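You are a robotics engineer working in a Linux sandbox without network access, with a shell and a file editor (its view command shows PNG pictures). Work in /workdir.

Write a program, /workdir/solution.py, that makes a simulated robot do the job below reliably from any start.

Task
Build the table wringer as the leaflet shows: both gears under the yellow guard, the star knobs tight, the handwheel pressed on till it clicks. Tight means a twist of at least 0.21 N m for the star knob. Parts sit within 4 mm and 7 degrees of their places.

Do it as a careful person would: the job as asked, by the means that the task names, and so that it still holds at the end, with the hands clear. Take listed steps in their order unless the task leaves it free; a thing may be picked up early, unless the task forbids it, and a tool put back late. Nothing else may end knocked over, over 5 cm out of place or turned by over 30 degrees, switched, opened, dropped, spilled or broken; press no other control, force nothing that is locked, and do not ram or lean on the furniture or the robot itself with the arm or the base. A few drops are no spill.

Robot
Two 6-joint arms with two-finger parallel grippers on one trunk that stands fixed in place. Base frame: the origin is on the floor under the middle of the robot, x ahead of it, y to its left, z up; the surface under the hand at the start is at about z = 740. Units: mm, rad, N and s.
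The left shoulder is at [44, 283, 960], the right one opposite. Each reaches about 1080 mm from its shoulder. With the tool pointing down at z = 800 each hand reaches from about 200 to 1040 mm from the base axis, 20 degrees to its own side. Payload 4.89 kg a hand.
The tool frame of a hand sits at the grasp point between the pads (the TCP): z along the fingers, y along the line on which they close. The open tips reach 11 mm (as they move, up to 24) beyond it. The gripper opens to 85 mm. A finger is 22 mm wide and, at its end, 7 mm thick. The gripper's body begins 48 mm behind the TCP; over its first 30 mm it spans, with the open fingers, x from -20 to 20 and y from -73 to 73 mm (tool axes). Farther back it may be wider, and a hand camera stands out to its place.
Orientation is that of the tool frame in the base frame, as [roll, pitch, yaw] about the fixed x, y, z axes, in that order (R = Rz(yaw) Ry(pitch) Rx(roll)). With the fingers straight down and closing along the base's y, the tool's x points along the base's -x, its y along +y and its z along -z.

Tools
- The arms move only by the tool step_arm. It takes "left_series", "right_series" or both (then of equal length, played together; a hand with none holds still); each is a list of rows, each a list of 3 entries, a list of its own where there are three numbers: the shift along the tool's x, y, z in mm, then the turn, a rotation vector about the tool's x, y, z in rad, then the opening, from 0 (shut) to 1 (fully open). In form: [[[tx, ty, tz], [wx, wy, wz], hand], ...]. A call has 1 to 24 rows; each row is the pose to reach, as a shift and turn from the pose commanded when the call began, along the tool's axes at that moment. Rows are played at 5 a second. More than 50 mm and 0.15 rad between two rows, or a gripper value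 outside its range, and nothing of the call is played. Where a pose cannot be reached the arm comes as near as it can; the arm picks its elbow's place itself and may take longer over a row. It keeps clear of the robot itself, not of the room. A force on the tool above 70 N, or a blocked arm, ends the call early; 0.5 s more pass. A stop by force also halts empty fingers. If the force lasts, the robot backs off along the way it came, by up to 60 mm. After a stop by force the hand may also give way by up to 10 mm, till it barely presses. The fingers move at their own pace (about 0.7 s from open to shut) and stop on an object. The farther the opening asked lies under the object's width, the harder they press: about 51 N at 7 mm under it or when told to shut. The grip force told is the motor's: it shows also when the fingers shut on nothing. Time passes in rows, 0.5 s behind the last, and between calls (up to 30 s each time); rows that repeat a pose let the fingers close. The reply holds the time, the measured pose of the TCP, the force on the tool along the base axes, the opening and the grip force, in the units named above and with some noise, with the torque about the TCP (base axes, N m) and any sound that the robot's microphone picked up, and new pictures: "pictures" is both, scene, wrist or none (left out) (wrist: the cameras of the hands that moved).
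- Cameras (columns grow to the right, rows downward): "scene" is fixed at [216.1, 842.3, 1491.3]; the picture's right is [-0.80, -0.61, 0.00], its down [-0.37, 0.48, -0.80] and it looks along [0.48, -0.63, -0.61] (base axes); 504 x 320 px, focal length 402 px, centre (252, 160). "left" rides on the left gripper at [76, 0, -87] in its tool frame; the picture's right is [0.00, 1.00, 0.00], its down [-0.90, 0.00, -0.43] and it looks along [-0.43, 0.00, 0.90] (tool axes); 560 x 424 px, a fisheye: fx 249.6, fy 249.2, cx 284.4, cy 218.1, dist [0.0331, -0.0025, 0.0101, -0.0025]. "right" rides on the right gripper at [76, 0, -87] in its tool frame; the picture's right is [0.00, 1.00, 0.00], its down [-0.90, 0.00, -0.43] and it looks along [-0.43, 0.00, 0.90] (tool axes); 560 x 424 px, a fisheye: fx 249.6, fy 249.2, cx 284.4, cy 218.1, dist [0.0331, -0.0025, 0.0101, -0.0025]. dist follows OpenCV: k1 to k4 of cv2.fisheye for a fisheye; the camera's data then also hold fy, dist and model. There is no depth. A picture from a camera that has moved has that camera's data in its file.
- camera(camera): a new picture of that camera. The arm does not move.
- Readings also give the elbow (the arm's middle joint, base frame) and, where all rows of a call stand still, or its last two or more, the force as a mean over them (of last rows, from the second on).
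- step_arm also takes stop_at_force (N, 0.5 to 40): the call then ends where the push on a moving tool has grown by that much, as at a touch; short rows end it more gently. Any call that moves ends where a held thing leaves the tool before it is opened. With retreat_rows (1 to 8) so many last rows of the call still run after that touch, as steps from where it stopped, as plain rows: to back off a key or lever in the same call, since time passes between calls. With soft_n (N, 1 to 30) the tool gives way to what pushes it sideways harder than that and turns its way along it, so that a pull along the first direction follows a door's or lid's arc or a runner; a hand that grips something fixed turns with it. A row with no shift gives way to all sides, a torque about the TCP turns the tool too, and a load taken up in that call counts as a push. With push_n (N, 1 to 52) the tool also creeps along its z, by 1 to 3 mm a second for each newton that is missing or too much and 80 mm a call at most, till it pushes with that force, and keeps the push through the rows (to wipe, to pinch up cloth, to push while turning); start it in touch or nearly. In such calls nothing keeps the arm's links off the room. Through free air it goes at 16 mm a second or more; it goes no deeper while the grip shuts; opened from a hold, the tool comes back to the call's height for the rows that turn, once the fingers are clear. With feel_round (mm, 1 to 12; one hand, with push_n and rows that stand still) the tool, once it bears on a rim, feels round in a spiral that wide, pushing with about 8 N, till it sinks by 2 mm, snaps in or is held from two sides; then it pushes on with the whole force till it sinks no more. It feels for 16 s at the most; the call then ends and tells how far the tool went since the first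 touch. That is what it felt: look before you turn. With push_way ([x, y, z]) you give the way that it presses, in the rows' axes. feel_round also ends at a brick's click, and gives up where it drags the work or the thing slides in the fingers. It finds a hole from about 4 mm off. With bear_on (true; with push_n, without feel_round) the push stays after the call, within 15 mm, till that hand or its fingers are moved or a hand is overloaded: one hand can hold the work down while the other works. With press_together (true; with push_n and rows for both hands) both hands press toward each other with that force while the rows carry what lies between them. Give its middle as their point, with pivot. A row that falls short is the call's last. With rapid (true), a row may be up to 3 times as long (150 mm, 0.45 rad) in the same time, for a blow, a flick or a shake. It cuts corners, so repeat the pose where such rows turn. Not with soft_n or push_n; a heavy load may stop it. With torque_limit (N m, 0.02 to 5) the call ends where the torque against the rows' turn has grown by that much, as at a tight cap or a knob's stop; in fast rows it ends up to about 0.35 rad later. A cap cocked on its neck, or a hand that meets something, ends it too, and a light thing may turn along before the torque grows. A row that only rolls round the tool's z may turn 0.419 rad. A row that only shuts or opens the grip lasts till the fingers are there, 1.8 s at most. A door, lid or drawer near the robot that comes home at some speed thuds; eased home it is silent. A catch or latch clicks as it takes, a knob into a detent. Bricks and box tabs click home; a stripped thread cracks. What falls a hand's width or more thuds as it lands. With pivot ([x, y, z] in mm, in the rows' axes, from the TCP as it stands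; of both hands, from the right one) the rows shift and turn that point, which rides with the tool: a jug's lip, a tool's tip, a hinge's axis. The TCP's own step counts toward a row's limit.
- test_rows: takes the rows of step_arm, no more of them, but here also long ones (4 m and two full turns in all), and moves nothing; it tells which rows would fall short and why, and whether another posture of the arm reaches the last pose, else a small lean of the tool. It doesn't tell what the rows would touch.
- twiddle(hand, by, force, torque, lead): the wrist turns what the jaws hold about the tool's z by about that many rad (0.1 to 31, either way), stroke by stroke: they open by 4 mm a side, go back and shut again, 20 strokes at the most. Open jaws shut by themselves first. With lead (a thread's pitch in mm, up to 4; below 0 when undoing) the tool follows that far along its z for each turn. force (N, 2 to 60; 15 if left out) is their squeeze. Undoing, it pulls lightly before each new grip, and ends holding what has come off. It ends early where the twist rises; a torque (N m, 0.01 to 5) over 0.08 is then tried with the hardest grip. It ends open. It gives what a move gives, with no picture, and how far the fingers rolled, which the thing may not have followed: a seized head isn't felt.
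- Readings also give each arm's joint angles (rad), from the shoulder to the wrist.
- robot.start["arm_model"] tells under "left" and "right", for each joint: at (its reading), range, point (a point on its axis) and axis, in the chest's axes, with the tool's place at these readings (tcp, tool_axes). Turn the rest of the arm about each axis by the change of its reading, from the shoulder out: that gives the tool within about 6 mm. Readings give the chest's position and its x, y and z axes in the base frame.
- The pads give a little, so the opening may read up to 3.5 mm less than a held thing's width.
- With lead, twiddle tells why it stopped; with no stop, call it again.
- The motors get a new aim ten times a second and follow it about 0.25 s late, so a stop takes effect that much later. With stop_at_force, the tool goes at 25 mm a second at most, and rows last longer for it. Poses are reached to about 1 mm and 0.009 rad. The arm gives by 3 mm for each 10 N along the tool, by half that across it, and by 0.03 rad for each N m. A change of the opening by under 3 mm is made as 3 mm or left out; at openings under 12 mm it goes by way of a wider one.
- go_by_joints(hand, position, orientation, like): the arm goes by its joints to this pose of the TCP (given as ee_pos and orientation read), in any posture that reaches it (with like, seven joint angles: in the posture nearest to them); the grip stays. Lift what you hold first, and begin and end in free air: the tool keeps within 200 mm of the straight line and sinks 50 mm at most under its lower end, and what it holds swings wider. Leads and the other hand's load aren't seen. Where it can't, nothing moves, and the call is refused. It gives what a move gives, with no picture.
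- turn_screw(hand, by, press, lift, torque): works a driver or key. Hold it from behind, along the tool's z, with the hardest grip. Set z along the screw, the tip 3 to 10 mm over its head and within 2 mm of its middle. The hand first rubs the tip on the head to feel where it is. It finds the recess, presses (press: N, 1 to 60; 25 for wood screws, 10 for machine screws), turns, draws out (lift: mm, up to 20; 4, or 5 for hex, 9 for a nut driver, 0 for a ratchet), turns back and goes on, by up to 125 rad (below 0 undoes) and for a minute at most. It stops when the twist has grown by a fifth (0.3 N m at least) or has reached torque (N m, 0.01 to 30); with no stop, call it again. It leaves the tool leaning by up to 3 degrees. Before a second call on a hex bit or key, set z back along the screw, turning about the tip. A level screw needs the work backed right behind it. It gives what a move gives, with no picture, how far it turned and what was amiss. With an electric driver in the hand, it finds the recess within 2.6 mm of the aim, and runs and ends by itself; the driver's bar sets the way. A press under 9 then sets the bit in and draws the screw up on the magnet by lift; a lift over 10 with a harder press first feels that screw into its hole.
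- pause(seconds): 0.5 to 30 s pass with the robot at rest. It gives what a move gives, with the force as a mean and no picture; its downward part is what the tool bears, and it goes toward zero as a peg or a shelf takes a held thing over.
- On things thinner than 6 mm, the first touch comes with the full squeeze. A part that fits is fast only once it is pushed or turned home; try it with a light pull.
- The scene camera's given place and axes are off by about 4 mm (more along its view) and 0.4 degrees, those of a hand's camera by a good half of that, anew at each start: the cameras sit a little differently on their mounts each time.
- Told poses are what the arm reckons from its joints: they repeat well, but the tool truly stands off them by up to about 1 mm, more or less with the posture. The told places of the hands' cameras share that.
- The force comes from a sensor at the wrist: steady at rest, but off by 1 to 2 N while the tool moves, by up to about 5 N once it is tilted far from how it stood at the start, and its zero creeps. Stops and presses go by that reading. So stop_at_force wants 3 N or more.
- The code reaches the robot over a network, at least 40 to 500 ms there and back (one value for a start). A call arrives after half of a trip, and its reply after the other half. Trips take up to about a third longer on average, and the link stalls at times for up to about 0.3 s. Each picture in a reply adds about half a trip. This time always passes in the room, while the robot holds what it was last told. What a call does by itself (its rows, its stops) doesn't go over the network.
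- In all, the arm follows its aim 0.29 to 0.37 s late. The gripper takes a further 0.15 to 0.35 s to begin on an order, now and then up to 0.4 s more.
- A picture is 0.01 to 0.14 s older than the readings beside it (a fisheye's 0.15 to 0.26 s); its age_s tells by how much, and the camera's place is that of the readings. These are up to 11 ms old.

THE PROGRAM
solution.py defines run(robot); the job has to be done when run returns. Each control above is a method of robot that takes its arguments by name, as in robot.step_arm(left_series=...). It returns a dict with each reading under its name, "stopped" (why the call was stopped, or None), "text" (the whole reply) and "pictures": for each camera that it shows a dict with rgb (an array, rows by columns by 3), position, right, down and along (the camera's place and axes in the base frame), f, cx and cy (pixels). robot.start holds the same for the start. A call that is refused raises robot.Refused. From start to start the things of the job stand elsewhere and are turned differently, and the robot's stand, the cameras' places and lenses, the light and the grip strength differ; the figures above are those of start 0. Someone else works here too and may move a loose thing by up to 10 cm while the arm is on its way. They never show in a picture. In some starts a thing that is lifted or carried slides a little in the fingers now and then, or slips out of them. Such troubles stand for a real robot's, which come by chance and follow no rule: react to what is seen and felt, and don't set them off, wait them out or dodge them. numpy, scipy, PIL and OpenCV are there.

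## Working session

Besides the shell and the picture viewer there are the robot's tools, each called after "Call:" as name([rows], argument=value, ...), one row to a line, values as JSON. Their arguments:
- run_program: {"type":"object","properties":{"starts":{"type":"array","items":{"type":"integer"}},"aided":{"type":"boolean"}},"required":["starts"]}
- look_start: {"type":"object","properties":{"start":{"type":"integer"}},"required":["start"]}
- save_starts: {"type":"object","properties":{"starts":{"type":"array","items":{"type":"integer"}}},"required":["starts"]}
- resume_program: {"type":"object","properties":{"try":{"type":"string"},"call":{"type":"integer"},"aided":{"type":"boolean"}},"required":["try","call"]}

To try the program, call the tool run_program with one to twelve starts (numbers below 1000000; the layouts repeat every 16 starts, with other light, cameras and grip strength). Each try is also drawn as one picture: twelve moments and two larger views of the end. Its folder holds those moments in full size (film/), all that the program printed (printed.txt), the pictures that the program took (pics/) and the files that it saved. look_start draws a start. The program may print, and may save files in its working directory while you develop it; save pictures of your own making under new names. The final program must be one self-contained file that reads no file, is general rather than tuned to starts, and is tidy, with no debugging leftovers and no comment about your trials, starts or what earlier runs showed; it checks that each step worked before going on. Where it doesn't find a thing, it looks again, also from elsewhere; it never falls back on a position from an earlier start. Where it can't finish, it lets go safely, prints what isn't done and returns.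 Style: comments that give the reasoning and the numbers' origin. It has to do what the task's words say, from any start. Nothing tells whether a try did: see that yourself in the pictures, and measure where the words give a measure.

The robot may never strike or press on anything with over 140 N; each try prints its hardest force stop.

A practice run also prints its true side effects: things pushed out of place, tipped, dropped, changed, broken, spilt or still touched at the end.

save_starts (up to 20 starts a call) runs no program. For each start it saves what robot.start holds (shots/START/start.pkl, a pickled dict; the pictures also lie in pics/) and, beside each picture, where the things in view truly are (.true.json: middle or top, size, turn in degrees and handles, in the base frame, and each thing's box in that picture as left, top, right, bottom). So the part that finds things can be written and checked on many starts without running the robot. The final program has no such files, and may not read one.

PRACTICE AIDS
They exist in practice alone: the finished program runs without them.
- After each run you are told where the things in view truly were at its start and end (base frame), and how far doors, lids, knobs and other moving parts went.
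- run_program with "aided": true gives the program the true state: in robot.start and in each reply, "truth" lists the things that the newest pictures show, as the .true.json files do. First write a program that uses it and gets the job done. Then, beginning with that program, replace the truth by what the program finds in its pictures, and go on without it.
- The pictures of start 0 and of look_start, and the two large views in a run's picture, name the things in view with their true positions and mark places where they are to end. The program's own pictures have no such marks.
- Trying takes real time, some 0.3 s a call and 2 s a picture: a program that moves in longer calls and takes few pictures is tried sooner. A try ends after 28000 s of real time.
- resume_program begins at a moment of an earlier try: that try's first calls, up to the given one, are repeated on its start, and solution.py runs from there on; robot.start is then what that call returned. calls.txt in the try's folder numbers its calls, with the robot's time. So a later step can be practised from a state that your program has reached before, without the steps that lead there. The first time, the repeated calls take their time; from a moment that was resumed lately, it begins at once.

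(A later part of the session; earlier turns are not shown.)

```bash
cd /workdir/dev; cat src/40_view.py src/50_arm.py
```

```text
# ---------------------------------------------------------------- pictures

# Ranges of hue (degrees), saturation and brightness, as the parts look beside the grey table.
COLOURS = {"green": ((95, 180), (0.15, 1), (0, 1.3)),
           "blue": ((195, 230), (0.4, 1), (0.2, 3)),
           "red": ((-20, 18), (0.4, 1), (0.15, 3)),
           "bronze": ((20, 55), (0.45, 1), (0.2, 3)),
           "yellow": ((39, 60), (0.55, 1), (0.45, 3)),
           "wood": ((20, 45), (0.33, 0.72), (0.55, 3)),
           "cream": ((20, 100), (0.045, 0.25), (0.95, 3)),
           "black": ((-60, 300), (0, 1), (0, 0.65))}


class View:
    """One picture of a hand's fisheye camera, with what is needed to measure in it."""

    def __init__(self, picture, arm):
        self.arm, self.rgb = arm, np.asarray(picture["rgb"])
        self.told = np.eye(4)
        u, _, v = np.linalg.svd(np.array([picture[k] for k in ("right", "down", "along")]).T)
        self.told[:3, :3], self.told[:3, 3] = u @ v, picture["position"]
        self.tool, self.opening = arm.pose, arm.opening
        self.focal = np.array([picture["f"], picture["fy"]])
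        self.centre = np.array([picture["cx"], picture["cy"]])
        self.bend = np.r_[np.array(picture["dist"])[::-1], 1]
        self.smooth = cv2.GaussianBlur(self.rgb.astype(np.float32), (0, 0), 0.7)

    @property
    def pose(self):
        return self.told @ self.arm.mount

    @property
    def eye(self):
        return self.pose[:3, 3]

    def pixels(self, points):
        seen = carry(inv(self.pose), points)
        off = norm(seen[..., :2]) + 1e-9
        angle = np.minimum(np.arctan2(off, seen[..., 2]), 1.5)  # the lens ends well before
        bent = angle * np.polyval(self.bend, angle ** 2)
        return self.centre + self.focal * seen[..., :2] * (bent / off)[..., None]

    def clear(self):
        """Mask of the pixels that show the room: inside the lens circle and off the fingers."""
        mask = np.zeros(self.rgb.shape[:2], np.uint8)
        cv2.circle(mask, tuple(self.centre.astype(int).tolist()), int(self.focal[0] * 1.1), 1, -1)
        mask[:4] = mask[-4:] = mask[:, :4] = mask[:, -4:] = 0
        palm = ((0, -60), (0, -90), 14, 20)
        for (a, b, radius, width), s in itertools.product(
                finger_links(self.opening) + [palm, ((15, -62), (30, -90), 13, 20)], BOTH):
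            ends = np.linspace(a, b, 4)
            for pair in zip(ends, ends[1:]):
                corners = np.array([(i * width, s * (y + j * radius), z + k * radius)
                                    for y, z in pair for i in BOTH for j in BOTH for k in BOTH])
                hull = cv2.convexHull(self.pixels(carry(self.tool, corners)).astype(np.int32))
                cv2.fillConvexPoly(mask, hull, 0)
        return cv2.erode(mask, np.ones((5, 5), np.uint8)).astype(np.float32)

    def shows(self, points):
        return sample(self.clear, self.pixels(points)) > 0.99

    def tones(self):
        """Hue, saturation and brightness of each pixel, taking the table round it as white."""
        def terms(pixels):  # lamps and lens shade the table smoothly
            u, v = np.moveaxis((pixels - self.centre) / self.focal, -1, 0)
            return np.stack([np.ones_like(u), u, v, u * u, u * v, v * v], -1)
        ground = ground_grid(TABLE, 15.0)[7:-7, 12:-12].reshape(-1, 3)
        pixels = self.pixels(ground[self.shows(ground)])
        logs = np.log(sample(self.smooth, pixels) + 1)
        white = np.median(logs, 0)
        for share in (60, 70, 70):  # most of what lies there is bare table
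            miss = norm(logs - white)
            bare = miss <= np.percentile(miss, share)
            factors = np.linalg.lstsq(terms(pixels[bare]), logs[bare], rcond=None)[0]
            white = terms(pixels) @ factors
        everywhere = np.indices(self.rgb.shape[1::-1]).T
        white = np.exp(np.clip(terms(everywhere) @ factors, white.min(0), white.max(0)))
        tones = cv2.cvtColor((self.smooth / white).astype(np.float32), cv2.COLOR_RGB2HSV)
        tones[..., 0] = (tones[..., 0] + 60) % 360 - 60  # so that red is one range
        return tones

    def coloured(self, colour):
        """Mask of the pixels of a colour.  Steel mirrors the table; its rims show as thin lines."""
        if colour == "steel":
            bright, patch = np.log(self.tones[..., 2] + 0.05), np.ones((5, 5), np.uint8)
            lines = (cv2.morphologyEx(bright, cv2.MORPH_CLOSE, patch)
                     - cv2.morphologyEx(bright, cv2.MORPH_OPEN, patch))
            return (cv2.blur(lines, (3, 3)) > 0.07) & (self.tones[..., 1] < 0.25)
        low, high = np.array(COLOURS[colour]).T
        return np.all((self.tones >= low) & (self.tones <= high), 2)

    def covered(self, things):
        """Mask of the pixels that known things take up."""
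        mask = np.zeros(self.rgb.shape[:2], np.uint8)
        for thing in things:
            for prism in thing.shape.solids:
                corners = carry(thing.pose, prism.corners)
                # The lens bends long edges, so points along them go into the hull too.
                points = [np.linspace(corners, np.roll(corners, k, 0), 5) for k in (1, len(corners) // 2)]
                hull = cv2.convexHull(self.pixels(np.reshape(points, (-1, 3))).round().astype(np.int32))
                cv2.fillConvexPoly(mask, hull, 1)
        return cv2.dilate(mask, np.ones((5, 5), np.uint8)) > 0

    def edges_near(self, pixels, normals, reach):
        """Offset along each normal of the likeliest edge within reach, and its contrast."""
        steps = np.arange(-reach - 1, reach + 1.01, 0.5)
        lines = pixels[:, None] + steps[None, :, None] * normals[:, None]
        aside = (normals[:, ::-1] * [1, -1])[:, None]
        colours = sum(sample(self.smooth, lines + k * aside, cv2.INTER_CUBIC) for k in (-1, 0, 1))
        change = (colours[:, 2:] - colours[:, :-2]) / 3
        grey = change.mean(2, keepdims=True)
        # A change of hue counts more than one of brightness, which shadows make too.
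        contrast = np.sqrt(grey[..., 0] ** 2 + 3 * np.sum((change - grey) ** 2, 2))
        before, at, after = contrast[:, :-2], contrast[:, 1:-1], contrast[:, 2:]
        steps = steps[2:-2]
        merit = (np.sqrt(np.minimum(at, 40)) * np.exp(-0.85 * (steps / reach) ** 2)
                 * ((at >= after) & (at > before)))
        best = np.arange(len(pixels)), merit.argmax(1)
        before, at, after = before[best], at[best], after[best]
        fine = np.clip((before - after) / np.minimum(before - 2 * at + after, -1e-6), -1, 1)
        return steps[best[1]] + fine / 4, at * (merit[best] > 0)


def ground_grid(height, step):
    """Points on a level plane over the part of the table that the arms can reach."""
    x, y = np.meshgrid(np.arange(540, 1160, step), np.arange(-780, 780, step), indexing="ij")
    return np.dstack([x, y, np.full(x.shape, height)])


def sample(image, pixels, how=cv2.INTER_LINEAR):
    """The image's values at an array of pixel places; zero outside it."""
    if not pixels.size:
        return np.zeros(pixels.shape[:-1] + image.shape[2:], np.float32)
    places = pixels.reshape(len(pixels), -1, 2).astype(np.float32)
    return cv2.remap(image, places, None, how).reshape(pixels.shape[:-1] + image.shape[2:])


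def visible_edges(shape, pose, view, screens):
    """Indices of a shape's edge points that a view shows; screens are things that may hide them."""
    seen = shape.outline(carry(inv(pose), view.eye))
    points = carry(pose, shape.points[seen])
    keep = view.shows(points) & (points[:, 2] > TABLE + 0.5)  # shadows blur a foot's edge
    for thing in screens:
        back = inv(thing.pose)
        keep[keep] = ~thing.shape.hides(carry(back, points[keep]), carry(back, view.eye))
    return seen[keep]


def edge_offsets(shape, pose, view, seen, reach):
    """For edge points: place, pixels to the picture's edge, weight, and pixels per mm of shift."""
    points = carry(pose, shape.points[seen])
    pixels = view.pixels(points)
    slopes = (view.pixels(points[:, None] + 0.1 * np.eye(3)) - pixels[:, None]) / 0.1
    along = np.einsum("ni,nij->nj", shape.along[seen] @ pose[:3, :3].T, slopes)
    length = norm(along) + 1e-9
    normals = along[:, ::-1] * [1, -1] / length[:, None]
    offsets, contrast = view.edges_near(pixels, normals, reach)
    # Faint edges count less, and so do points that crowd into the same pixel.
    share = np.minimum(1, length)
    return (points, offsets, share, np.clip((contrast - 2) / 15, 0, 1),
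            np.einsum("nij,nj->ni", slopes, normals))


def fit(shape, pose, views, doubt, reaches=(6, 4, 2.5, 1.5), screens=(), axes=None, mount=False):
    """Moves a shape till its edges lie on those of the pictures.

    `doubt` is how far off the pose may be: three shifts and three turns, along and about
    `axes` (else the base's axes through the shape).  With `mount`, the place of the
    camera on the hand is fitted too.  Gives the pose and the share of edges found.
    """
    if axes is None:
        axes = shift(carry(pose, shape.middle))
    mount_doubt = [2.5] * 3 + [0.005] * 3  # from the robot's description
    scale = np.r_[doubt, mount_doubt] if mount else np.array(doubt, float)
    moved, found = np.zeros(len(scale)), 0.0
    if mount:
        moved[6:] = twist(views[0].arm.mount) / scale[6:]
    start = inv(axes) @ pose
    for number, reach in enumerate(reaches):
        if number % 2 == 0:
            seen = [visible_edges(shape, pose, view, screens) for view in views]
        rows = []
        for view, indices in zip(views, seen):
            if len(indices) < 5:
                continue
            points, offsets, share, weight, pull = edge_offsets(shape, pose, view, indices, reach)
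            columns = []
            for frame, sign in [(axes, 1), (view.pose, -1)][:1 + mount]:
                local = sign * pull @ frame[:3, :3]
                columns += [local, np.cross(carry(inv(frame), points), local)]
            rows.append(np.column_stack([offsets, share, weight] + columns))
        if not rows:
            return pose, 0.0
        rows = np.vstack(rows)
        offsets, share, weight, slopes = rows[:, 0], rows[:, 1], rows[:, 2], rows[:, 3:] * scale
        step = np.zeros(len(scale))
        for _ in range(8):  # least squares, with less and less say for edges that do not fit
            miss = offsets - slopes @ step
            weighted = slopes.T * (0.5 * share * weight / (1 + (4 * miss / reach) ** 2))
            step = np.linalg.solve(weighted @ slopes + np.eye(len(scale)),
                                   weighted @ offsets - moved)
        moved += step
        pose = axes @ untwist(moved[:6] * scale[:6]) @ start
        if mount:
            views[0].arm.mount = untwist(moved[6:] * scale[6:])
        found = np.average(np.sqrt(weight) * (np.abs(miss) < 1), weights=share + 1e-9)
    return pose, found


# ---------------------------------------------------------------- one arm

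class Arm:
    """Readings, kinematics and plain moves of one arm."""

    def __init__(self, robot, side):
        self.robot, self.side = robot, side
        self.mount = np.eye(4)  # correction to the camera's told place
        self.load, self.in_hand = None, None  # the part held, and its pose in the tool frame
        self.asked = FULL_OPENING  # the opening that goes with every row
        self.clicks = 0  # how many were heard during this arm's moves
        self.read(robot.start)
        model = robot.start["arm_model"][side]
        points, axes = np.array(model["point"]), np.array(model["axis"])
        self.ranges = np.delete(model["range"], 2, 0)  # the third joint is a fixed one
        self.foot = robot.start["chest position"] + points[0] @ robot.start["chest axes"]
        self.sense = np.sign(axes[0, 2])  # the two arms mirror each other
        flat = points - np.outer(points @ axes[1], axes[1])
        self.upper, self.fore = norm(flat[3] - flat[1]), norm(flat[4] - flat[3])
        self.wrist = (points[6] - points[5]) @ axes[5] * -self.sense
        self.hand = (model["tcp"] - points[5]) @ np.array(model["tool_axes"][2])
        self.aside = (points[6] - points[0]) @ axes[1]

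    def read(self, reply):
        self.stopped = reply.get("stopped")
        self.clicks += any(sound in str(reply.get("heard")) for sound in ("snap", "click"))
        self.pose = shift(reply[self.side + "_ee_pos"])
        self.pose[:3, :3] = Rotation.from_euler("xyz", reply[self.side + "_orientation"]).as_matrix()
        self.force = np.array(reply[self.side + "_contact_force"])
        self.moment = np.array(reply[self.side + "_moment"])
        self.opening = float(np.clip(reply[self.side + "_opening"], 0, FULL_OPENING))
        self.squeeze = reply[self.side + "_gripper_force"]
        if self.load:
            self.load.pose = self.pose @ self.in_hand

    # The shoulder turns an upright plane in which upper arm, forearm and the first wrist
    # link move; the hand stands off that plane by `aside`.  So the joints have a closed form.

    def joints(self, poses):
        """Joint angles for tool poses, elbow up; NaN where the arm cannot take a pose."""
        across, along = poses[..., :3, 0], poses[..., :3, 2]
        centre = poses[..., :3, 3] - self.hand * along - self.foot
        with np.errstate(invalid="ignore"):
            heading = (np.arctan2(centre[..., 1], centre[..., 0])
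                       - np.arcsin(self.aside / norm(centre[..., :2])))
            ahead, left = plane_axes(heading)
            pitch = np.arctan2(-np.sum(along * ahead, -1), -along[..., 2])
            link = ahead * np.cos(pitch)[..., None] - Z * np.sin(pitch)[..., None]
            end = centre - self.wrist * link
            out, up = np.sum(end * ahead, -1), end[..., 2]
            elbow = np.arccos((out ** 2 + up ** 2 - self.upper ** 2 - self.fore ** 2)
                              / (2 * self.upper * self.fore))
            lift = np.arctan2(out, up) - np.arctan2(self.fore * np.sin(elbow),
                                                    self.upper + self.fore * np.cos(elbow))
            lean = np.arcsin(np.sum(along * left, -1))
            roll = np.arctan2(np.sum(across * np.cross(link, along), -1), -np.sum(across * link, -1))
            joints = np.stack([self.sense * heading, lift, elbow, lift + elbow - pitch,
                               np.pi / 2 - self.sense * lean, self.sense * roll], -1)
            # A lean of 90 degrees lines up two wrist joints, where the arm cannot steer.
            good = (np.all((joints > self.ranges[:, 0] + 0.05) & (joints < self.ranges[:, 1] - 0.05), -1)
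                    & (np.abs(lean) < 76 * DEG))
        return np.where(good[..., None], joints, np.nan)

    def skeleton(self, joints):
        """Tool poses for rows of joint angles, and balls that cover the forearm and wrist."""
        q = joints.T[..., None]
        ahead, left = plane_axes(self.sense * joints[:, 0])
        pitch, lean, roll = q[1] + q[2] - q[3], self.sense * (np.pi / 2 - q[4]), self.sense * q[5]
        elbow = self.foot + self.upper * (np.sin(q[1]) * ahead + np.cos(q[1]) * Z)
        end = elbow + self.fore * (np.sin(q[1] + q[2]) * ahead + np.cos(q[1] + q[2]) * Z)
        link = ahead * np.cos(pitch) - Z * np.sin(pitch)
        along = (-Z * np.cos(pitch) - ahead * np.sin(pitch)) * np.cos(lean) + left * np.sin(lean)
        across = -link * np.cos(roll) + np.cross(link, along) * np.sin(roll)
        corner = end + self.aside * left
        centre = corner + self.wrist * link
        poses = np.tile(np.eye(4), (len(joints), 1, 1))
        poses[:, :3] = np.stack([across, np.cross(along, across), along,
                                 centre + self.hand * along], -1)
        outward = -np.sign(self.aside) * left
        middles = np.concatenate([np.linspace(elbow, end, 10), np.linspace(end + 22 * outward, corner, 5),
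                                  np.linspace(corner - 22 * link, centre, 4)]).transpose(1, 0, 2)
        return poses, np.dstack([middles, np.full(middles.shape[:2], 46.0)])  # the links' radius

    def balls(self, joints, opening, loaded=False):
        """Balls over arm and hand, and over what it holds if `loaded`, for rows of joint angles."""
        poses, links = self.skeleton(joints)
        riders = hand_balls(round(opening))
        if loaded and self.load:
            riders = np.vstack([riders, carry_balls(self.in_hand, self.load.shape.balls)])
        return np.concatenate([carry_balls(poses, riders), links], 1)

    def strain(self, poses):
        """How awkward poses are for the arm: 0 is easy, 1 poor, infinity out of reach."""
        joints = self.joints(poses)
        elbow, lean, roll = joints[..., 2], joints[..., 4] - np.pi / 2, joints[..., 5]
        strain = (np.maximum(0, (0.7 - elbow) / 0.4) ** 2  # a straight elbow leaves no room to adjust
                  + np.maximum(0, np.abs(lean) / 0.5 - 1) ** 2 / 2 + (roll / np.pi) ** 4)
        return np.where((elbow > 0.25) & (np.abs(roll) < 2.95), strain, np.inf)

    def behind(self, tool):
        """From where the empty hand comes to a grip: 65 mm back along its fingers, if in reach."""
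        for distance in (65, 50, 35):
            pose = tool @ shift(-Z * distance)
            if self.joints(pose)[2] > 0.3:
                break
        return pose

    def rows(self, poses):
        """Rows for step_arm.  Counting them from the measured pose makes up for the arm's sag."""
        back = inv(self.pose)
        return [[six[:3].tolist(), six[3:].tolist(), self.asked / FULL_OPENING]
                for six in (twist(back @ pose) for pose in poses)]

    def play(self, poses, **options):
        """Runs through poses, a row each; says whether the last was reached."""
        return play_together([self], [poses], **options)

    def line(self, pose, step=20.0, **options):
        return self.play(between(self.pose, pose, step), **options)

    def push(self, way, force, rows=5, **options):
        """Presses along a direction in the room, following whatever gives."""
        self.play([self.pose] * rows, push_n=force, push_way=(way @ self.pose[:3, :3]).tolist(), **options)

    def grip(self, opening):
        self.asked = float(np.clip(opening, 0, FULL_OPENING))
        self.play([self.pose])

    def holds(self):
        """Whether something keeps the fingers from the opening asked."""
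        return self.opening > self.asked + 2.5 and self.squeeze > 10

    def look(self):
        return View(self.robot.camera(camera=self.side)["pictures"][self.side], self)


def play_together(arms, ways, **options):
    """Runs arms through equally many poses each; says whether the last was reached."""
    for first in range(0, len(ways[0]), 20):  # 20 rows stay under a half turn
        series = {arm.side + "_series": arm.rows(way[first:first + 20]) for arm, way in zip(arms, ways)}
        reply = arms[0].robot.step_arm(**series, **options)
        for arm in arms:
            arm.read(reply)
        if reply["stopped"] or any("out of reach" in key for key in reply):
            return False
    return True


def plane_axes(heading):
    """The level directions along and to the left of a heading."""
    cos, sin, zero = np.cos(heading), np.sin(heading), np.zeros_like(heading)
    return np.stack([cos, sin, zero], -1), np.stack([-sin, cos, zero], -1)
```

```bash
cd /workdir/dev; cat src/60_parts.py src/65_search.py src/70_room.py
```

```text
# ---------------------------------------------------------------- the parts

PLAY = 11.0  # by so much the fingers open beyond a part's width


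class Grip:
    """A way to hold a part: the tool's pose in the part's frame, and what speaks against it."""

    def __init__(self, pose, width, cost, fits, skew):
        self.pose, self.width, self.cost = pose, width, cost
        self.fits = fits  # whether the part can go into the frame like this
        self.skew = skew  # the closing pads turn the part on the table by this much
        self.opening = width + PLAY + 30 * abs(np.sin(skew))


def grips(closing, middle, width, floor, leans=range(-60, 61, 10), cost=0.0, fits=True, skew=0.0):
    """Grips from above on two parallel faces, leaning about the line on which the pads close.

    Such a lean leaves the pads flat on the faces, and adds up to 170 mm of reach.
    The tips go up to 11 mm past `middle`, but no corner of theirs below `floor`.
    """
    found = []
    for lean, side in itertools.product(np.array(leans) * DEG, BOTH):
        along = carry(turn(lean * closing), -Z)
        past = min(11, (middle[2] - floor - 11 * abs(np.sin(lean))) / np.cos(lean))
        pose = shift(middle + along * (past - tip_reach(width)))
        pose[:3, :3] = np.c_[np.cross(side * closing, along), side * closing, along]
        found.append(Grip(pose, width, cost + (lean / (45 * DEG)) ** 2, fits, skew))
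    return found


def block_grips(height, floor):
    """A block goes in held by its flanges; the other grips only fetch it from awkward places."""
    middle, steep = (0, 0, height), [s * lean for s in BOTH for lean in (35, 42, 48, 54)]
    found = grips(X, middle, 24, floor) + grips(Y, middle, 35.4, 2.5, cost=0.5, fits=False)
    for skew in (-25, -13, 13, 25):
        for closing, width in (X, 24), (Y, 35.4):
            found += grips(closing, middle, width, 2.5, steep, 1 + abs(skew) / 25, False, skew * DEG)
    return found


class Kind:
    """What all parts of one sort share."""

    def __init__(self, name, shape, colour, count, holds, level, order=1, axis=Z, rest=0.0, mark=None):
        self.name, self.shape, self.colour, self.count = name, shape, colour, count
        self.holds = holds
        self.level = level  # height over its origin of the outline that shows best from above
        self.rest = rest  # height of its origin over the table as it is laid out
        self.mark = mark  # a point and its colour, which tell one end from the other
        self.period = 2 * np.pi / (min(order, 6) if axis is Z else 1)  # of its look from above
        self.copies = np.array([turn(axis * 2 * np.pi * i / order) for i in range(order)])


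KNOB_WIDTH = 31.5  # as the fingers read it, however they meet the lobes
ROUND = 24  # a round part is tried in steps of 15 degrees
FRAME = Kind("frame", frame_shape(), "green", 1, [], 12)
BRONZE = Kind("bronze block", bronze_shape(), "bronze", 2, block_grips(7, 2.5), 11, 2)
PAN = Kind("drip pan", pan_shape(), "steel", 1,
           [grip for x in range(-60, 61, 20) for grip in grips(Y, (x, 0, 10), 56, 3, cost=abs(x) / 50)], 12, 2)
CREAM, BLUE = (Kind(colour + " roller", roller_shape(colour == "cream"), colour, 1,
                    [grip for x in (0, -25, 25) for grip in grips(Y, (x, 0, 0), 36, -9, [0], abs(x) / 20)],
                    0, 2 * ROUND, X, 25.5, ((-139, 0, 0), "bronze"))
               for colour in ("cream", "blue"))
BLACK = Kind("black block", black_shape(), "black", 2, block_grips(14, 8.5), 15, 2)
SPRING = Kind("spring", spring_shape(), "red", 2, grips(Y, (0, 0, 12), 17, 4), 12, ROUND)
GUARD = Kind("guard", guard_shape(), "yellow", 1,
             grips(Y, (-2, 0, 77), 52, 55)
             + [grip for y in (-17, 17) for grip in grips(X, (0, y, 75), 24, 55, cost=1, fits=False)],
             88, mark=((-11, 0, 8), "yellow"))
BAR = Kind("top bar", plate_shape(250.5, 57.5, 12, [(s * POST_X, t * STUD_Y) for s in BOTH for t in BOTH]),
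           "green", 1,
           [grip for x in (0, -20, 20) for grip in grips(Y, (x, 0, 7), 57.5, 2.5, cost=abs(x) / 25)], 10, 2)
KNOB = Kind("star knob", knob_shape(), "black", 2,  # the less the hand leans, the truer it feels the twist
            [grip for lean in range(-30, 31, 10) for grip in grips(Y, (0, 0, 12.5), KNOB_WIDTH, 4, [lean], abs(lean) / 20)]
            + grips(Y, (0, 0, 12.5), KNOB_WIDTH, 4, fits=False), 14, ROUND)
BOARD = Kind("feed board", plate_shape(200, 58, 8, [(s * LEG_X, 0) for s in BOTH]), "wood", 2,
             grips(Y, (0, 0, 4), 58, -0.5), 7, 2, rest=12.0)
WHEEL = Kind("handwheel", wheel_shape(), "red", 1,  # by its rim, at the top or beside it
             [Grip(turn(angle * DEG * X) @ grip.pose, grip.width, abs(angle) / 40, True, 0)
              for angle in range(-40, 41, 20) for grip in grips(X, (0, 0, 36), 13.4, 25, [0])],
             0, rest=53.0, mark=((28, 36, -2), "black"))


class Thing:
    """Something that stands in the room."""

    def __init__(self, shape, pose):
        self.shape, self.pose = shape, pose

    @property
    def middle(self):
        return carry(self.pose, self.shape.middle)

    @property
    def balls(self):
        return carry_balls(self.pose, self.shape.balls)

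    def gaps(self, balls):
        """Distance from each ball to the boxes round this thing's solids."""
        middles = carry(inv(self.pose), balls[..., :3])
        gaps = box_distance(middles, self.shape.low, self.shape.high) - balls[..., 3]
        near = gaps < ROOMY
        boxes = self.shape.boxes
        gaps[near] = box_distance(middles[near][:, None], boxes[:, 0], boxes[:, 1]).min(1) - balls[near][:, 3]
        return gaps


class Part(Thing):
    def __init__(self, kind, pose):
        super().__init__(kind.shape, pose)
        self.kind = kind
        self.taken_from = pose  # where it last stood by itself
        self.seat = None  # its pose in the frame, once it is built in


def box_distance(points, low, high):
    return norm(np.maximum(0, np.maximum(low - points, points - high)))



# ---------------------------------------------------------------- finding parts

CELL = 3.0  # of the map from above; about two pixels
FLAT = np.array([8, 8, 0.3, 0.001, 0.001, 0.2])  # how far off a part may be that stands on the table


def footprint(shape, lie, level):
    """A kernel for the map from above: positive on a shape's cut at a level, negative round it."""
    half = int(norm(shape.size) / 2 / CELL) + 6
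    inside = np.zeros((2 * half + 1,) * 2, np.uint8)
    for prism in shape.solids:
        corners = carry(lie, prism.corners)
        if corners[:, 2].min() <= level <= corners[:, 2].max():
            cells = 16 * (corners[:, 1::-1] / CELL + half)
            cv2.fillConvexPoly(inside, cv2.convexHull(cells.round().astype(np.int32)), 1, shift=4)
    inside = cv2.dilate(inside, cv2.getStructuringElement(cv2.MORPH_ELLIPSE, (3, 3)))  # for blur
    around = cv2.dilate(inside, cv2.getStructuringElement(cv2.MORPH_ELLIPSE, (9, 9))) - inside
    return (inside / inside.sum() - around / around.sum()).astype(np.float32)


def patches(kind, lie, views, known):
    """Where the views show patches of a kind's colour and outline: for each, poses to try."""
    level = lie[2, 3] + kind.level
    grid = ground_grid(TABLE + level, CELL)
    votes, weights = np.zeros((2, *grid.shape[:2]), np.float32)
    for view in views:
        pixels = view.pixels(grid)
        weight = (sample(view.clear * ~view.covered(known), pixels)
                  * (300 / norm(grid - view.eye)) ** 3)  # near views are sharper and steeper
        votes += weight * sample(np.float32(view.coloured(kind.colour)), pixels)
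        weights += weight
    chart = votes / (weights + 0.05)
    length = kind.shape.size[:2].max()
    yaws = np.arange(0, kind.period - 0.01, np.pi / max(6, int(length / 8)))
    scores = np.array([cv2.filter2D(chart, -1, footprint(kind.shape, turn(yaw * Z) @ lie, level))
                       for yaw in yaws])
    best = scores.max(0)
    least = max(0.15, 0.6 * best.max())
    for _ in range(5):
        row, column = np.unravel_index(best.argmax(), best.shape)
        if best[row, column] < least:
            break
        near = norm(grid - grid[row, column]) < max(20, length / 3)
        best[near] = 0
        poses = [on_table(*grid[near][score[near].argmax(), :2], yaw) @ lie
                 for yaw, score in zip(yaws, scores)]
        if length > 60:  # a long patch tells the heading but for a half turn, and its ends poorly
            first = scores[:, row, column].argmax()
            ends = poses[first % round(np.pi / yaws[1])::round(np.pi / yaws[1])]
            poses = [pose @ shift(slide * X) for pose in ends for slide in (0, -12, 12)]
        yield poses


def best_fit(kind, guesses, views, known):
    """Fits a kind's edges from several first guesses; gives the best pose and the share found."""
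    middle = carry(guesses[0], kind.shape.middle)
    views = sorted((view for view in views if view.shows(middle[None])[0]),
                   key=lambda view: norm(view.eye - middle))[:4]
    screens = [thing for thing in known if norm(thing.middle - middle) < 350]
    marks = [np.float32(view.coloured(kind.mark[1])) for view in views] if kind.mark else []

    def merit(result):
        pose, found = result
        return found + sum(0.3 / len(marks) * sample(mask, view.pixels(carry(pose, np.array([kind.mark[0]]))))[0]
                           for mask, view in zip(marks, views))

    pose, _ = max((fit(kind.shape, guess, views, FLAT, (6, 4, 3, 2), screens) for guess in guesses), key=merit)
    return fit(kind.shape, pose, views, FLAT, (3, 2, 1.5), screens)

# ---------------------------------------------------------------- paths and grips

ROOMY = 25.0  # gap kept on the way from place to place
TIGHT = 5.0  # least gap at a grip: the models and the arm are each good to 1 or 2 mm
LIFT = 40.0  # takes a part out of its stand and over its low neighbours

# Taking a part somewhere: `tool` is the tool's pose in the part's frame, `goal` the part's new pose.
Move = collections.namedtuple("Move", "cost part arm grip tool goal")


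def way_through(*offsets):
    """The shifts, some 20 mm apart, along straight lines from a place through offsets from it."""
    corners = [np.eye(4)] + [shift(offset) for offset in offsets]
    return np.vstack([corners[:1]] + [between(a, b) for a, b in zip(corners, corners[1:])])


UP = way_through(LIFT * Z)


class Room:
    """The two arms and what stands on the table; plans moves that touch nothing."""

    def __init__(self, robot):
        self.robot = robot
        self.arms = self.left, self.right = Arm(robot, "left"), Arm(robot, "right")
        self.things = []
        self.area = None  # least and greatest x and y at which things were found on the table

    def other(self, arm):
        return self.right if arm is self.left else self.left

    def gaps(self, arm, joints, opening, ignore=(), loaded=False, alone=False):
        """For rows of joint angles, the least gap between the arm and the rest."""
        balls = arm.balls(joints, opening, loaded)
        gaps = balls[..., 2] - balls[..., 3] - TABLE + 2
        for thing in self.things:
            if thing is not arm.load and thing not in ignore:
                gaps = np.minimum(gaps, thing.gaps(balls))
        gaps += 3 * (balls[..., 3] < 6.5)  # the pads' place is known best, and they have to come near
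        if not alone:
            other = self.other(arm)
            theirs = other.balls(other.joints(other.pose)[None], other.opening)[0]
            for ball in theirs[theirs[:, 3] > 7]:
                gaps = np.minimum(gaps, norm(balls[..., :3] - ball[:3]) - balls[..., 3] - ball[3] - 15)
        return gaps.min(1)

    def route(self, arm, goal):
        """Tool poses along a free way to the goal, or None.

        The joints move evenly, so the wrist never winds up.  Where something is in the way,
        the hand first backs off along its fingers, or the arm lifts from the shoulder, which
        raises the hand without turning it.
        """
        tools = np.array([arm.pose, goal])
        ends, opening = arm.joints(tools), max(arm.opening, arm.asked)
        if np.isnan(ends).any():
            return None
        end_gaps = self.gaps(arm, ends, opening, loaded=True)
        lever = np.array([900, 900, 650, 350, 300, 120])  # mm of travel for a radian of each joint

        def through(corners):
            return np.vstack([np.linspace(a, b, int(norm((b - a) * lever) / 15) + 2)
                              for a, b in zip(corners, corners[1:])])

        def free(corners):
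            joints = through(corners)
            away = norm(arm.skeleton(joints)[0][:, None, :3, 3] - tools[:, :3, 3])
            # Near its ends the way may be as narrow as they are.
            need = np.minimum(ROOMY, (end_gaps - 2 + 0.25 * np.maximum(0, away - 70)).min(1))
            return np.all(self.gaps(arm, joints, opening, loaded=True) >= need)

        @functools.cache
        def outlet(end, back, lift):
            backed = arm.joints(tools[end] @ shift(-back * Z))
            corners = [ends[end], backed, backed - lift / 900 * np.array([0, 1, 0, 1, 0, 0])]
            return corners if not np.isnan(backed).any() and free(corners) else None

        detours = list(itertools.product((0, 60, 120), (0, 45, 90, 150, 230, 340)))
        for first, last in sorted(itertools.product(detours, repeat=2), key=np.sum):
            out, home = outlet(0, *first), outlet(1, *last)
            if out and home and free([out[-1], home[-1]]):
                poses = arm.skeleton(through(out + home[::-1]))[0]
                return thinned(np.vstack([poses[:-1], [goal]]), 35 if arm.load else 45)
        return None

    def travel(self, arm, goal):
        way = self.route(arm, goal)
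        if way is None:
            raise Trouble(f"no free way for the {arm.side} arm")
        if not arm.play(way):
            raise Trouble(f"the {arm.side} arm was stopped on its way: {arm.stopped}")

    def both(self, ways, opening, **options):
        for arm in self.arms:
            arm.asked = opening
        return play_together(self.arms, ways, **options)

    def park(self, arm):
        """High up at its own side an arm is out of the other's way."""
        goal = shift(520, -arm.sense * 500, TABLE + 300) @ DOWN
        if norm(arm.pose[:3, 3] - goal[:3, 3]) > 30:
            self.travel(arm, goal)

    def crowding(self, arm, tool, grip, way, ignore):
        """Cost of gripping or letting go at a pose: loaded along a way from it, empty behind it."""
        loaded, empty = arm.joints(way @ tool), arm.joints(np.linspace(tool, arm.behind(tool), 5))
        if not np.all(np.vstack([loaded, empty])[:, 2] > 0.2):  # a nearly straight elbow, or NaN
            return np.inf
        return nearness(np.r_[self.gaps(arm, loaded, grip.width, ignore, alone=True),
                              self.gaps(arm, empty, grip.opening, ignore, alone=True)])

    def access(self, arm, part, grip, poses, prices, way, limit=np.inf):
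        """Of several poses of a part, the one that suits a grip best: its cost and the pose.

        `way` holds the motions, in the room, that the part makes from there: one row for
        all poses, or one for each.
        """
        tools = poses @ grip.pose
        ways = np.broadcast_to(way.reshape(len(way), -1, 4, 4), (len(way), len(poses), 4, 4))
        costs = effort(arm, ways @ tools) + prices
        best = np.inf, None
        for i in np.argsort(costs)[:30]:  # gaps take long to work out, so the likeliest first
            if costs[i] >= min(best[0], limit):
                break
            cost = costs[i] + self.crowding(arm, tools[i], grip, ways[:, i], [part])
            if cost < best[0]:
                best = cost, poses[i]
        return best

    def choose(self, parts, goals, prices, way, fitting=True):
        """The best Move that takes one of the parts to one of the goals in one grip, or None."""
        best = None
        holds = sorted((grip for grip in parts[0].kind.holds if grip.fits or not fitting),
                       key=lambda grip: grip.cost)
        for grip, arm, part in itertools.product(holds, self.arms, parts):
            limit = (best.cost if best else np.inf) - grip.cost
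            held = part.pose @ turn(grip.skew * Z)
            taking, start = self.access(arm, part, grip, held @ part.kind.copies, 0, UP, limit)
            if taking < limit:
                leaving, goal = self.access(arm, part, grip, goals, prices, way, limit - taking)
                if taking + leaving < limit:
                    best = Move(grip.cost + taking + leaving, part, arm, grip,
                                inv(part.pose) @ start @ grip.pose, goal @ inv(start) @ held)
        return best

    def free_spots(self, part, keep_out=()):
        """Poses on the table where a part has room round it, and a price for how little."""
        # The table is known to be there, and clear, only among the things found on it.
        (near, right), (far, left) = self.area
        spots = np.array([on_table(x, y, yaw) for x in np.arange(near + 15, far, 30)
                          for y in np.arange(right + 15, left, 30) for yaw in np.arange(24) * 15 * DEG])
        balls = carry_balls(spots, part.shape.balls[part.shape.balls[:, 2] < 20] + [0, 0, 0, 5])
        gaps = ROOMY * np.all((balls[..., :2] > self.area[0]) & (balls[..., :2] < self.area[1]), (1, 2))
        for thing in [*self.things, *keep_out]:
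            if thing is not part:
                gaps[gaps > 0] = np.minimum(gaps[gaps > 0], thing.gaps(balls[gaps > 0]).min(1))
        prices = 2 * (1 - gaps / ROOMY) + norm(spots[:, :3, 3] - part.pose[:3, 3]) / 500
        return spots[gaps > 0], prices[gaps > 0]

    def stopover(self, part, goals, prices, way):
        """A Move to a place on the table from where some arm can take the part to a goal."""
        spots, spot_prices = self.free_spots(part)
        onward = np.full(len(spots), np.inf)
        for arm, grip in itertools.product(self.arms, part.kind.holds):
            if grip.fits and grip.cost < onward.min(initial=np.inf) + 2:
                leaving, _ = self.access(arm, part, grip, goals, prices, way)
                onward = np.minimum(onward, grip.cost + leaving + effort(arm, spots[None] @ grip.pose))
        for _ in range(8):  # so far only the reach was weighed, not the room for the next grip
            move = self.choose([part], spots, onward + spot_prices, UP, fitting=False)
            if not move:
                break
            now, part.pose = part.pose, move.goal
            suits, part.pose = self.choose([part], goals, prices, way), now
            if suits:
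                return move
            onward[norm(spots[:, :3, 3] - move.goal[:3, 3]) < 35] = np.inf
        return None


def effort(arm, tools):
    """How hard it is for an arm to pass through tool poses (first index); upright is easiest."""
    strain = arm.strain(tools)
    return (strain.mean(0) + strain.max(0)) / 2 + (1 + tools[0, ..., 2, 2]) / 2


def nearness(gaps):
    """The cost of coming so near to things."""
    return np.inf if gaps.min() < TIGHT else 4 * max(0, 1 - gaps.min() / 15) ** 2


def thinned(poses, step):
    """As few of the poses as keep the rows within step_arm's limits (50 mm, 0.15 rad)."""
    kept, last = [], poses[0]
    for pose, following in zip(poses, poses[1:]):
        way = twist(inv(last) @ following)
        if norm(way[:3]) > step or norm(way[3:]) > 0.135:
            kept += list(between(last, pose, step, 0.135))
            last = pose
    return np.array(kept + list(between(last, poses[-1], step, 0.135)))
```

```bash
cd /workdir/dev; cat src/75_bench.py src/80_handling.py
```

```text
# ---------------------------------------------------------------- knowing what stands where

# Share of a part's edges that the pictures show.  On the right part it is 0.5 to 0.95,
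# on clutter up to 0.45, on the bare table under 0.15.
SURE, LIKELY, PRESENT = 0.55, 0.45, 0.3
# Places (x, y to the arm's own side) from which the cameras see the whole table: first and second try.
LOOKOUTS = ([(830, 480), (790, 170)], [(640, 560), (660, 300), (850, 320), (680, 40)])
# Large parts of a telling colour first: what they take up is left out when the others are sought.
SEARCH_ORDER = (BLUE, CREAM, BOARD, WHEEL, BAR, GUARD, SPRING, BRONZE, BLACK, KNOB, PAN)


class Bench(Room):
    """Looks for the parts and keeps their poses up to date."""

    def __init__(self, robot):
        super().__init__(robot)
        self.frame = self.rest = None  # the wringer's frame and the rollers' rest

    def loose(self, kind=None):
        return [thing for thing in self.things if isinstance(thing, Part) and thing.seat is None
                and thing is not self.frame and kind in (None, thing.kind)]

    def besides(self, part):
        return [thing for thing in self.things if thing is not part]

    def place_frame(self, pose):
        self.frame.pose = pose
        for thing in self.things:
            if isinstance(thing, Part) and thing.seat is not None:
                thing.pose = pose @ thing.seat

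    def views_from(self, arm, poses):
        """Pictures from those of the tool poses that the empty hand can get to."""
        self.park(self.other(arm))
        arm.asked = FULL_OPENING  # open fingers leave the middle of the picture free
        views = []
        for pose in poses:
            if arm.strain(pose) < np.inf and self.route(arm, pose) is not None:
                self.travel(arm, pose)
                views.append(arm.look())
        return views

    def overview(self, places):
        return [view for arm in self.arms for view in self.views_from(
            arm, [shift(x, -arm.sense * y, TABLE + 290) @ DOWN for x, y in places])]

    def look_closer(self, point):
        """Two pictures of a point from nearby and from different sides."""
        sight = unit([-0.26, 0, 0.97])  # in the tool frame: near the picture's middle, clear of the fingers
        options = []
        for arm, far, lean, side in itertools.product(
                self.arms, (230, 290, 360), (-15, 0, 20, 40), (-70, -35, 0, 35, 70)):
            pose = (shift(point) @ turn(side * DEG * Z) @ turn(-lean * DEG * Y) @ DOWN
                    @ shift(-CAMERA_AT - far * sight))
            eye, cost = carry(pose, CAMERA_AT), arm.strain(pose) + far / 100 + abs(side) / 200
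            # Parts not yet found may stand anywhere; but for the frame none is over 100 mm high.
            if (cost < np.inf and pose[2, 3] > TABLE + 135
                    and self.gaps(arm, arm.joints(pose)[None], FULL_OPENING, alone=True)[0] > ROOMY):
                hidden = any(thing.shape.hides(carry(inv(thing.pose), point[None]),
                                               carry(inv(thing.pose), eye))[0] for thing in self.things)
                options.append((cost + 3 * hidden, arm, pose, eye))
        views = []
        for _, arm, pose, eye in sorted(options, key=lambda option: option[0]):
            if len(views) < 2 and all(norm(eye - view.eye) > 90 for view in views):
                views += self.views_from(arm, [pose])
        return views

    def find(self, kind, views):
        """The pose of one more part of a kind.  Further pictures that it takes are added to `views`."""
        inspected, lookouts = [], [LOOKOUTS[1]]
        for _ in range(8):
            fits = [best_fit(kind, guesses, views, self.things)
                    for guesses in patches(kind, shift(kind.rest * Z), views, self.things)]
            doubtful = []
            for pose, found in sorted(fits, key=lambda result: -result[1]):
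                middle = carry(pose, kind.shape.middle)
                seen_close = any(norm(middle - point) < 40 for point in inspected)
                if found >= (LIKELY if seen_close and not doubtful else SURE):
                    return pose
                if found >= PRESENT and not seen_close:
                    doubtful.append(middle)
            if doubtful:
                inspected.append(doubtful[0])
                views += self.look_closer(doubtful[0])
            elif lookouts:
                views += self.overview(lookouts.pop())
            else:
                break
        raise Trouble(f"no {kind.name} was found")

    def calibrate(self, arm):
        """Finds how the camera sits on the hand, from pictures of the frame with the hand turned."""
        side, (x, y, _) = -arm.sense, self.frame.middle
        place = shift(min(x - 50, 810), y + side * 140, TABLE + 225)
        views = self.views_from(arm, [
            place @ turn(-lean * DEG * Y) @ turn(-side * tilt * DEG * X) @ DOWN @ turn(side * roll * DEG * Z)
            for lean, tilt, roll in [(15, 0, -150), (15, 0, -70), (15, 0, 0), (15, 0, 80), (35, 0, 0), (10, 30, 60)]])
        pose, found = fit(FRAME.shape, self.frame.pose, views, FLAT, (8, 6, 4, 3))
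        if len(views) >= 3:
            pose, found = fit(FRAME.shape, pose, views, [3, 3, 0.1, 0.001, 0.001, 0.02],
                              (4, 3, 2, 2, 1.5, 1.5), mount=True)
        if found < PRESENT:
            arm.mount = np.eye(4)
            raise Trouble("the frame is not where it was seen")
        self.frame.pose = pose
        return views

    def survey(self):
        """Finds the frame, all parts and, under them, their stands."""
        self.things = []
        views = self.overview(LOOKOUTS[0])
        self.frame = Part(FRAME, self.find(FRAME, views))
        self.things.append(self.frame)
        for arm in self.right, self.left:
            views += self.calibrate(arm)
        for kind in SEARCH_ORDER:
            for _ in range(kind.count):
                self.things.append(Part(kind, self.find(kind, views)))
            if kind is CREAM:
                self.rest = stand(ROLLER_REST, self.things[-2:])
                self.things.append(self.rest)
            elif kind in (BOARD, WHEEL):
                self.things.append(stand(BOARD_REST if kind is BOARD else WHEEL_REST, self.loose(kind)))
        places = np.vstack([thing.balls[:, :2] for thing in self.things])
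        self.area = places.min(0), np.minimum(places.max(0), [1060, np.inf])  # the leaflet stands behind

    def recheck(self):
        """Looks over the table again, and seeks whatever is no longer where it was."""
        views = self.overview(LOOKOUTS[0])
        lost = []
        for part in [self.frame] + self.loose():
            pose, found = best_fit(part.kind, [part.pose], views, self.besides(part))
            if found >= LIKELY:
                part.pose = pose
            else:
                lost.append(part)
        self.things = [thing for thing in self.things if thing not in lost]
        try:
            while lost:
                lost[0].pose = self.find(lost[0].kind, views)
                self.things.append(lost.pop(0))
        finally:
            self.things += lost
            self.place_frame(self.frame.pose)

    def sight_frame(self, views, doubt=2.0):
        """Measures the frame anew.  Seen from where the hand works, the arm's own errors drop out."""
        pose, found = fit(FRAME.shape, self.frame.pose, views, [doubt, doubt, 0.7, 0.001, 0.001, doubt / 200],
                          (2.5 * doubt, 5, 3, 2, 1.5), self.besides(self.frame))
        if found < PRESENT:
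            raise Trouble("the frame is not where it was")
        self.place_frame(pose)

    def sight_load(self, arm, view):
        """Measures how the part sits between the pads; it may have slid or swung along them."""
        part, pads = arm.load, arm.pose @ shift(12 * Z)
        still = fit(part.shape, part.pose, [view], [1, 0.3, 1, 0.003, 0.02, 0.005], (5, 3, 2, 1.5), axes=pads)
        slid = max((fit(part.shape, pads @ shift(x, 0, z) @ inv(pads) @ part.pose, [view],
                        [3, 0.3, 3, 0.003, 0.1, 0.005], (9, 6, 4, 3, 2, 1.5), axes=pads)
                    for x in (-5, 0, 5) for z in (-3, 0, 5)), key=lambda result: result[1])
        part.pose, found = slid if slid[1] > still[1] + 0.08 else still
        arm.in_hand = inv(arm.pose) @ part.pose
        if found < PRESENT:
            raise Trouble(f"the {part.kind.name} does not sit in the hand as it should")


def stand(shape, parts):
    """The stand on which parts were laid out: midway under them, and turned like them."""
    x, y, _ = np.mean([part.pose[:3, 3] for part in parts], 0)
    return Thing(shape, on_table(x, y, yaw_of(parts[0].pose)))


# ---------------------------------------------------------------- taking and leaving parts

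class Hands(Bench):
    """Takes parts up and puts them down."""

    def take(self, move):
        """Grips a part, after a last look at it, and lifts it."""
        arm, part, grip = move.arm, move.part, move.grip
        self.park(self.other(arm))
        arm.asked = min(FULL_OPENING, grip.opening)
        self.travel(arm, arm.behind(part.pose @ move.tool))
        pose, found = fit(part.shape, part.pose, [arm.look()], [3, 3, 0.3, 0.001, 0.001, 0.05],
                          (8, 6, 4, 3, 2, 1.5), self.besides(part))
        if found < PRESENT or norm(pose[:3, 3] - part.pose[:3, 3]) > 8:
            raise Trouble(f"the {part.kind.name} is not where it was")
        part.pose = part.taken_from = pose
        tool = pose @ move.tool
        arm.line(tool @ shift(-25 * Z))
        arm.line(tool, stop_at_force=10)
        if norm(arm.pose[:3, 3] - tool[:3, 3]) > 4:
            arm.line(arm.behind(tool))
            raise Trouble(f"the fingers met something at the {part.kind.name}")
        arm.grip(grip.width - 8)  # that far under the width they press with their whole force
        if not arm.holds() or abs(arm.opening - grip.width) > 5:
            arm.grip(grip.opening)
            arm.line(arm.behind(tool))
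            raise Trouble(f"the fingers missed the {part.kind.name}")
        # The pads centre and align the part; only the tool's error along them stays.
        error = twist(inv(tool) @ arm.pose) * [1, 0, 1, 0, 1, 0]
        arm.load, arm.in_hand = part, inv(tool @ untwist(error)) @ pose @ turn(grip.skew * Z)
        if not arm.line(shift(LIFT * Z) @ arm.pose) or not arm.holds():
            raise Trouble(f"the {part.kind.name} did not come up with the hand")

    def let_go(self, arm):
        arm.load = None
        arm.grip(arm.opening + PLAY + 1)
        arm.line(arm.behind(arm.pose))

    def set_down(self, arm, goal):
        """Puts what an arm holds on the table or on a stand."""
        part = arm.load
        self.travel(arm, shift(LIFT * Z) @ goal @ inv(arm.in_hand))
        self.sight_load(arm, arm.look())
        self.lower(arm, goal)
        if abs(part.pose[2, 3] - goal[2, 3]) > 6:
            arm.line(shift(LIFT * Z) @ arm.pose)
            raise Trouble(f"the {part.kind.name} met something as it was put down")
        self.let_go(arm)
        part.pose = on_table(*part.pose[:2, 3], yaw_of(goal), goal[2, 3] - TABLE)

    def lower(self, arm, goal):
        tool = goal @ inv(arm.in_hand)
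        arm.line(shift(12 * Z) @ tool)
        arm.line(shift(-4 * Z) @ tool, 5, stop_at_force=5)

    def fetch(self, kind, goals, prices, way):
        """Takes a loose part in a grip that suits one of the goals, by way of the table if need be."""
        parts = self.loose(kind)
        for _ in range(3):
            move = self.choose(parts, goals, prices, way)
            if move:
                self.take(move)
                return move
            # Rollers and the wheel would not stay where they are put.
            moves = [self.stopover(part, goals, prices, way) for part in parts if not kind.rest]
            moves = [move for move in moves if move]
            if not moves:
                break
            move = min(moves, key=lambda move: move.cost)
            self.take(move)
            self.set_down(move.arm, move.goal)
        raise Trouble(f"no grip brings a {kind.name} to its place")

    def free_hands(self):
        """Puts back whatever is still held, and gets both arms out of the way."""
        for arm in sorted(self.arms, key=lambda arm: arm.load is None):
            part = arm.load
            if part and arm.holds():
                self.travel(arm, shift(LIFT * Z) @ part.taken_from @ inv(arm.in_hand))
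                self.lower(arm, part.taken_from)
                self.let_go(arm)
            if part:
                arm.load, part.pose = None, part.taken_from
            self.park(arm)
```

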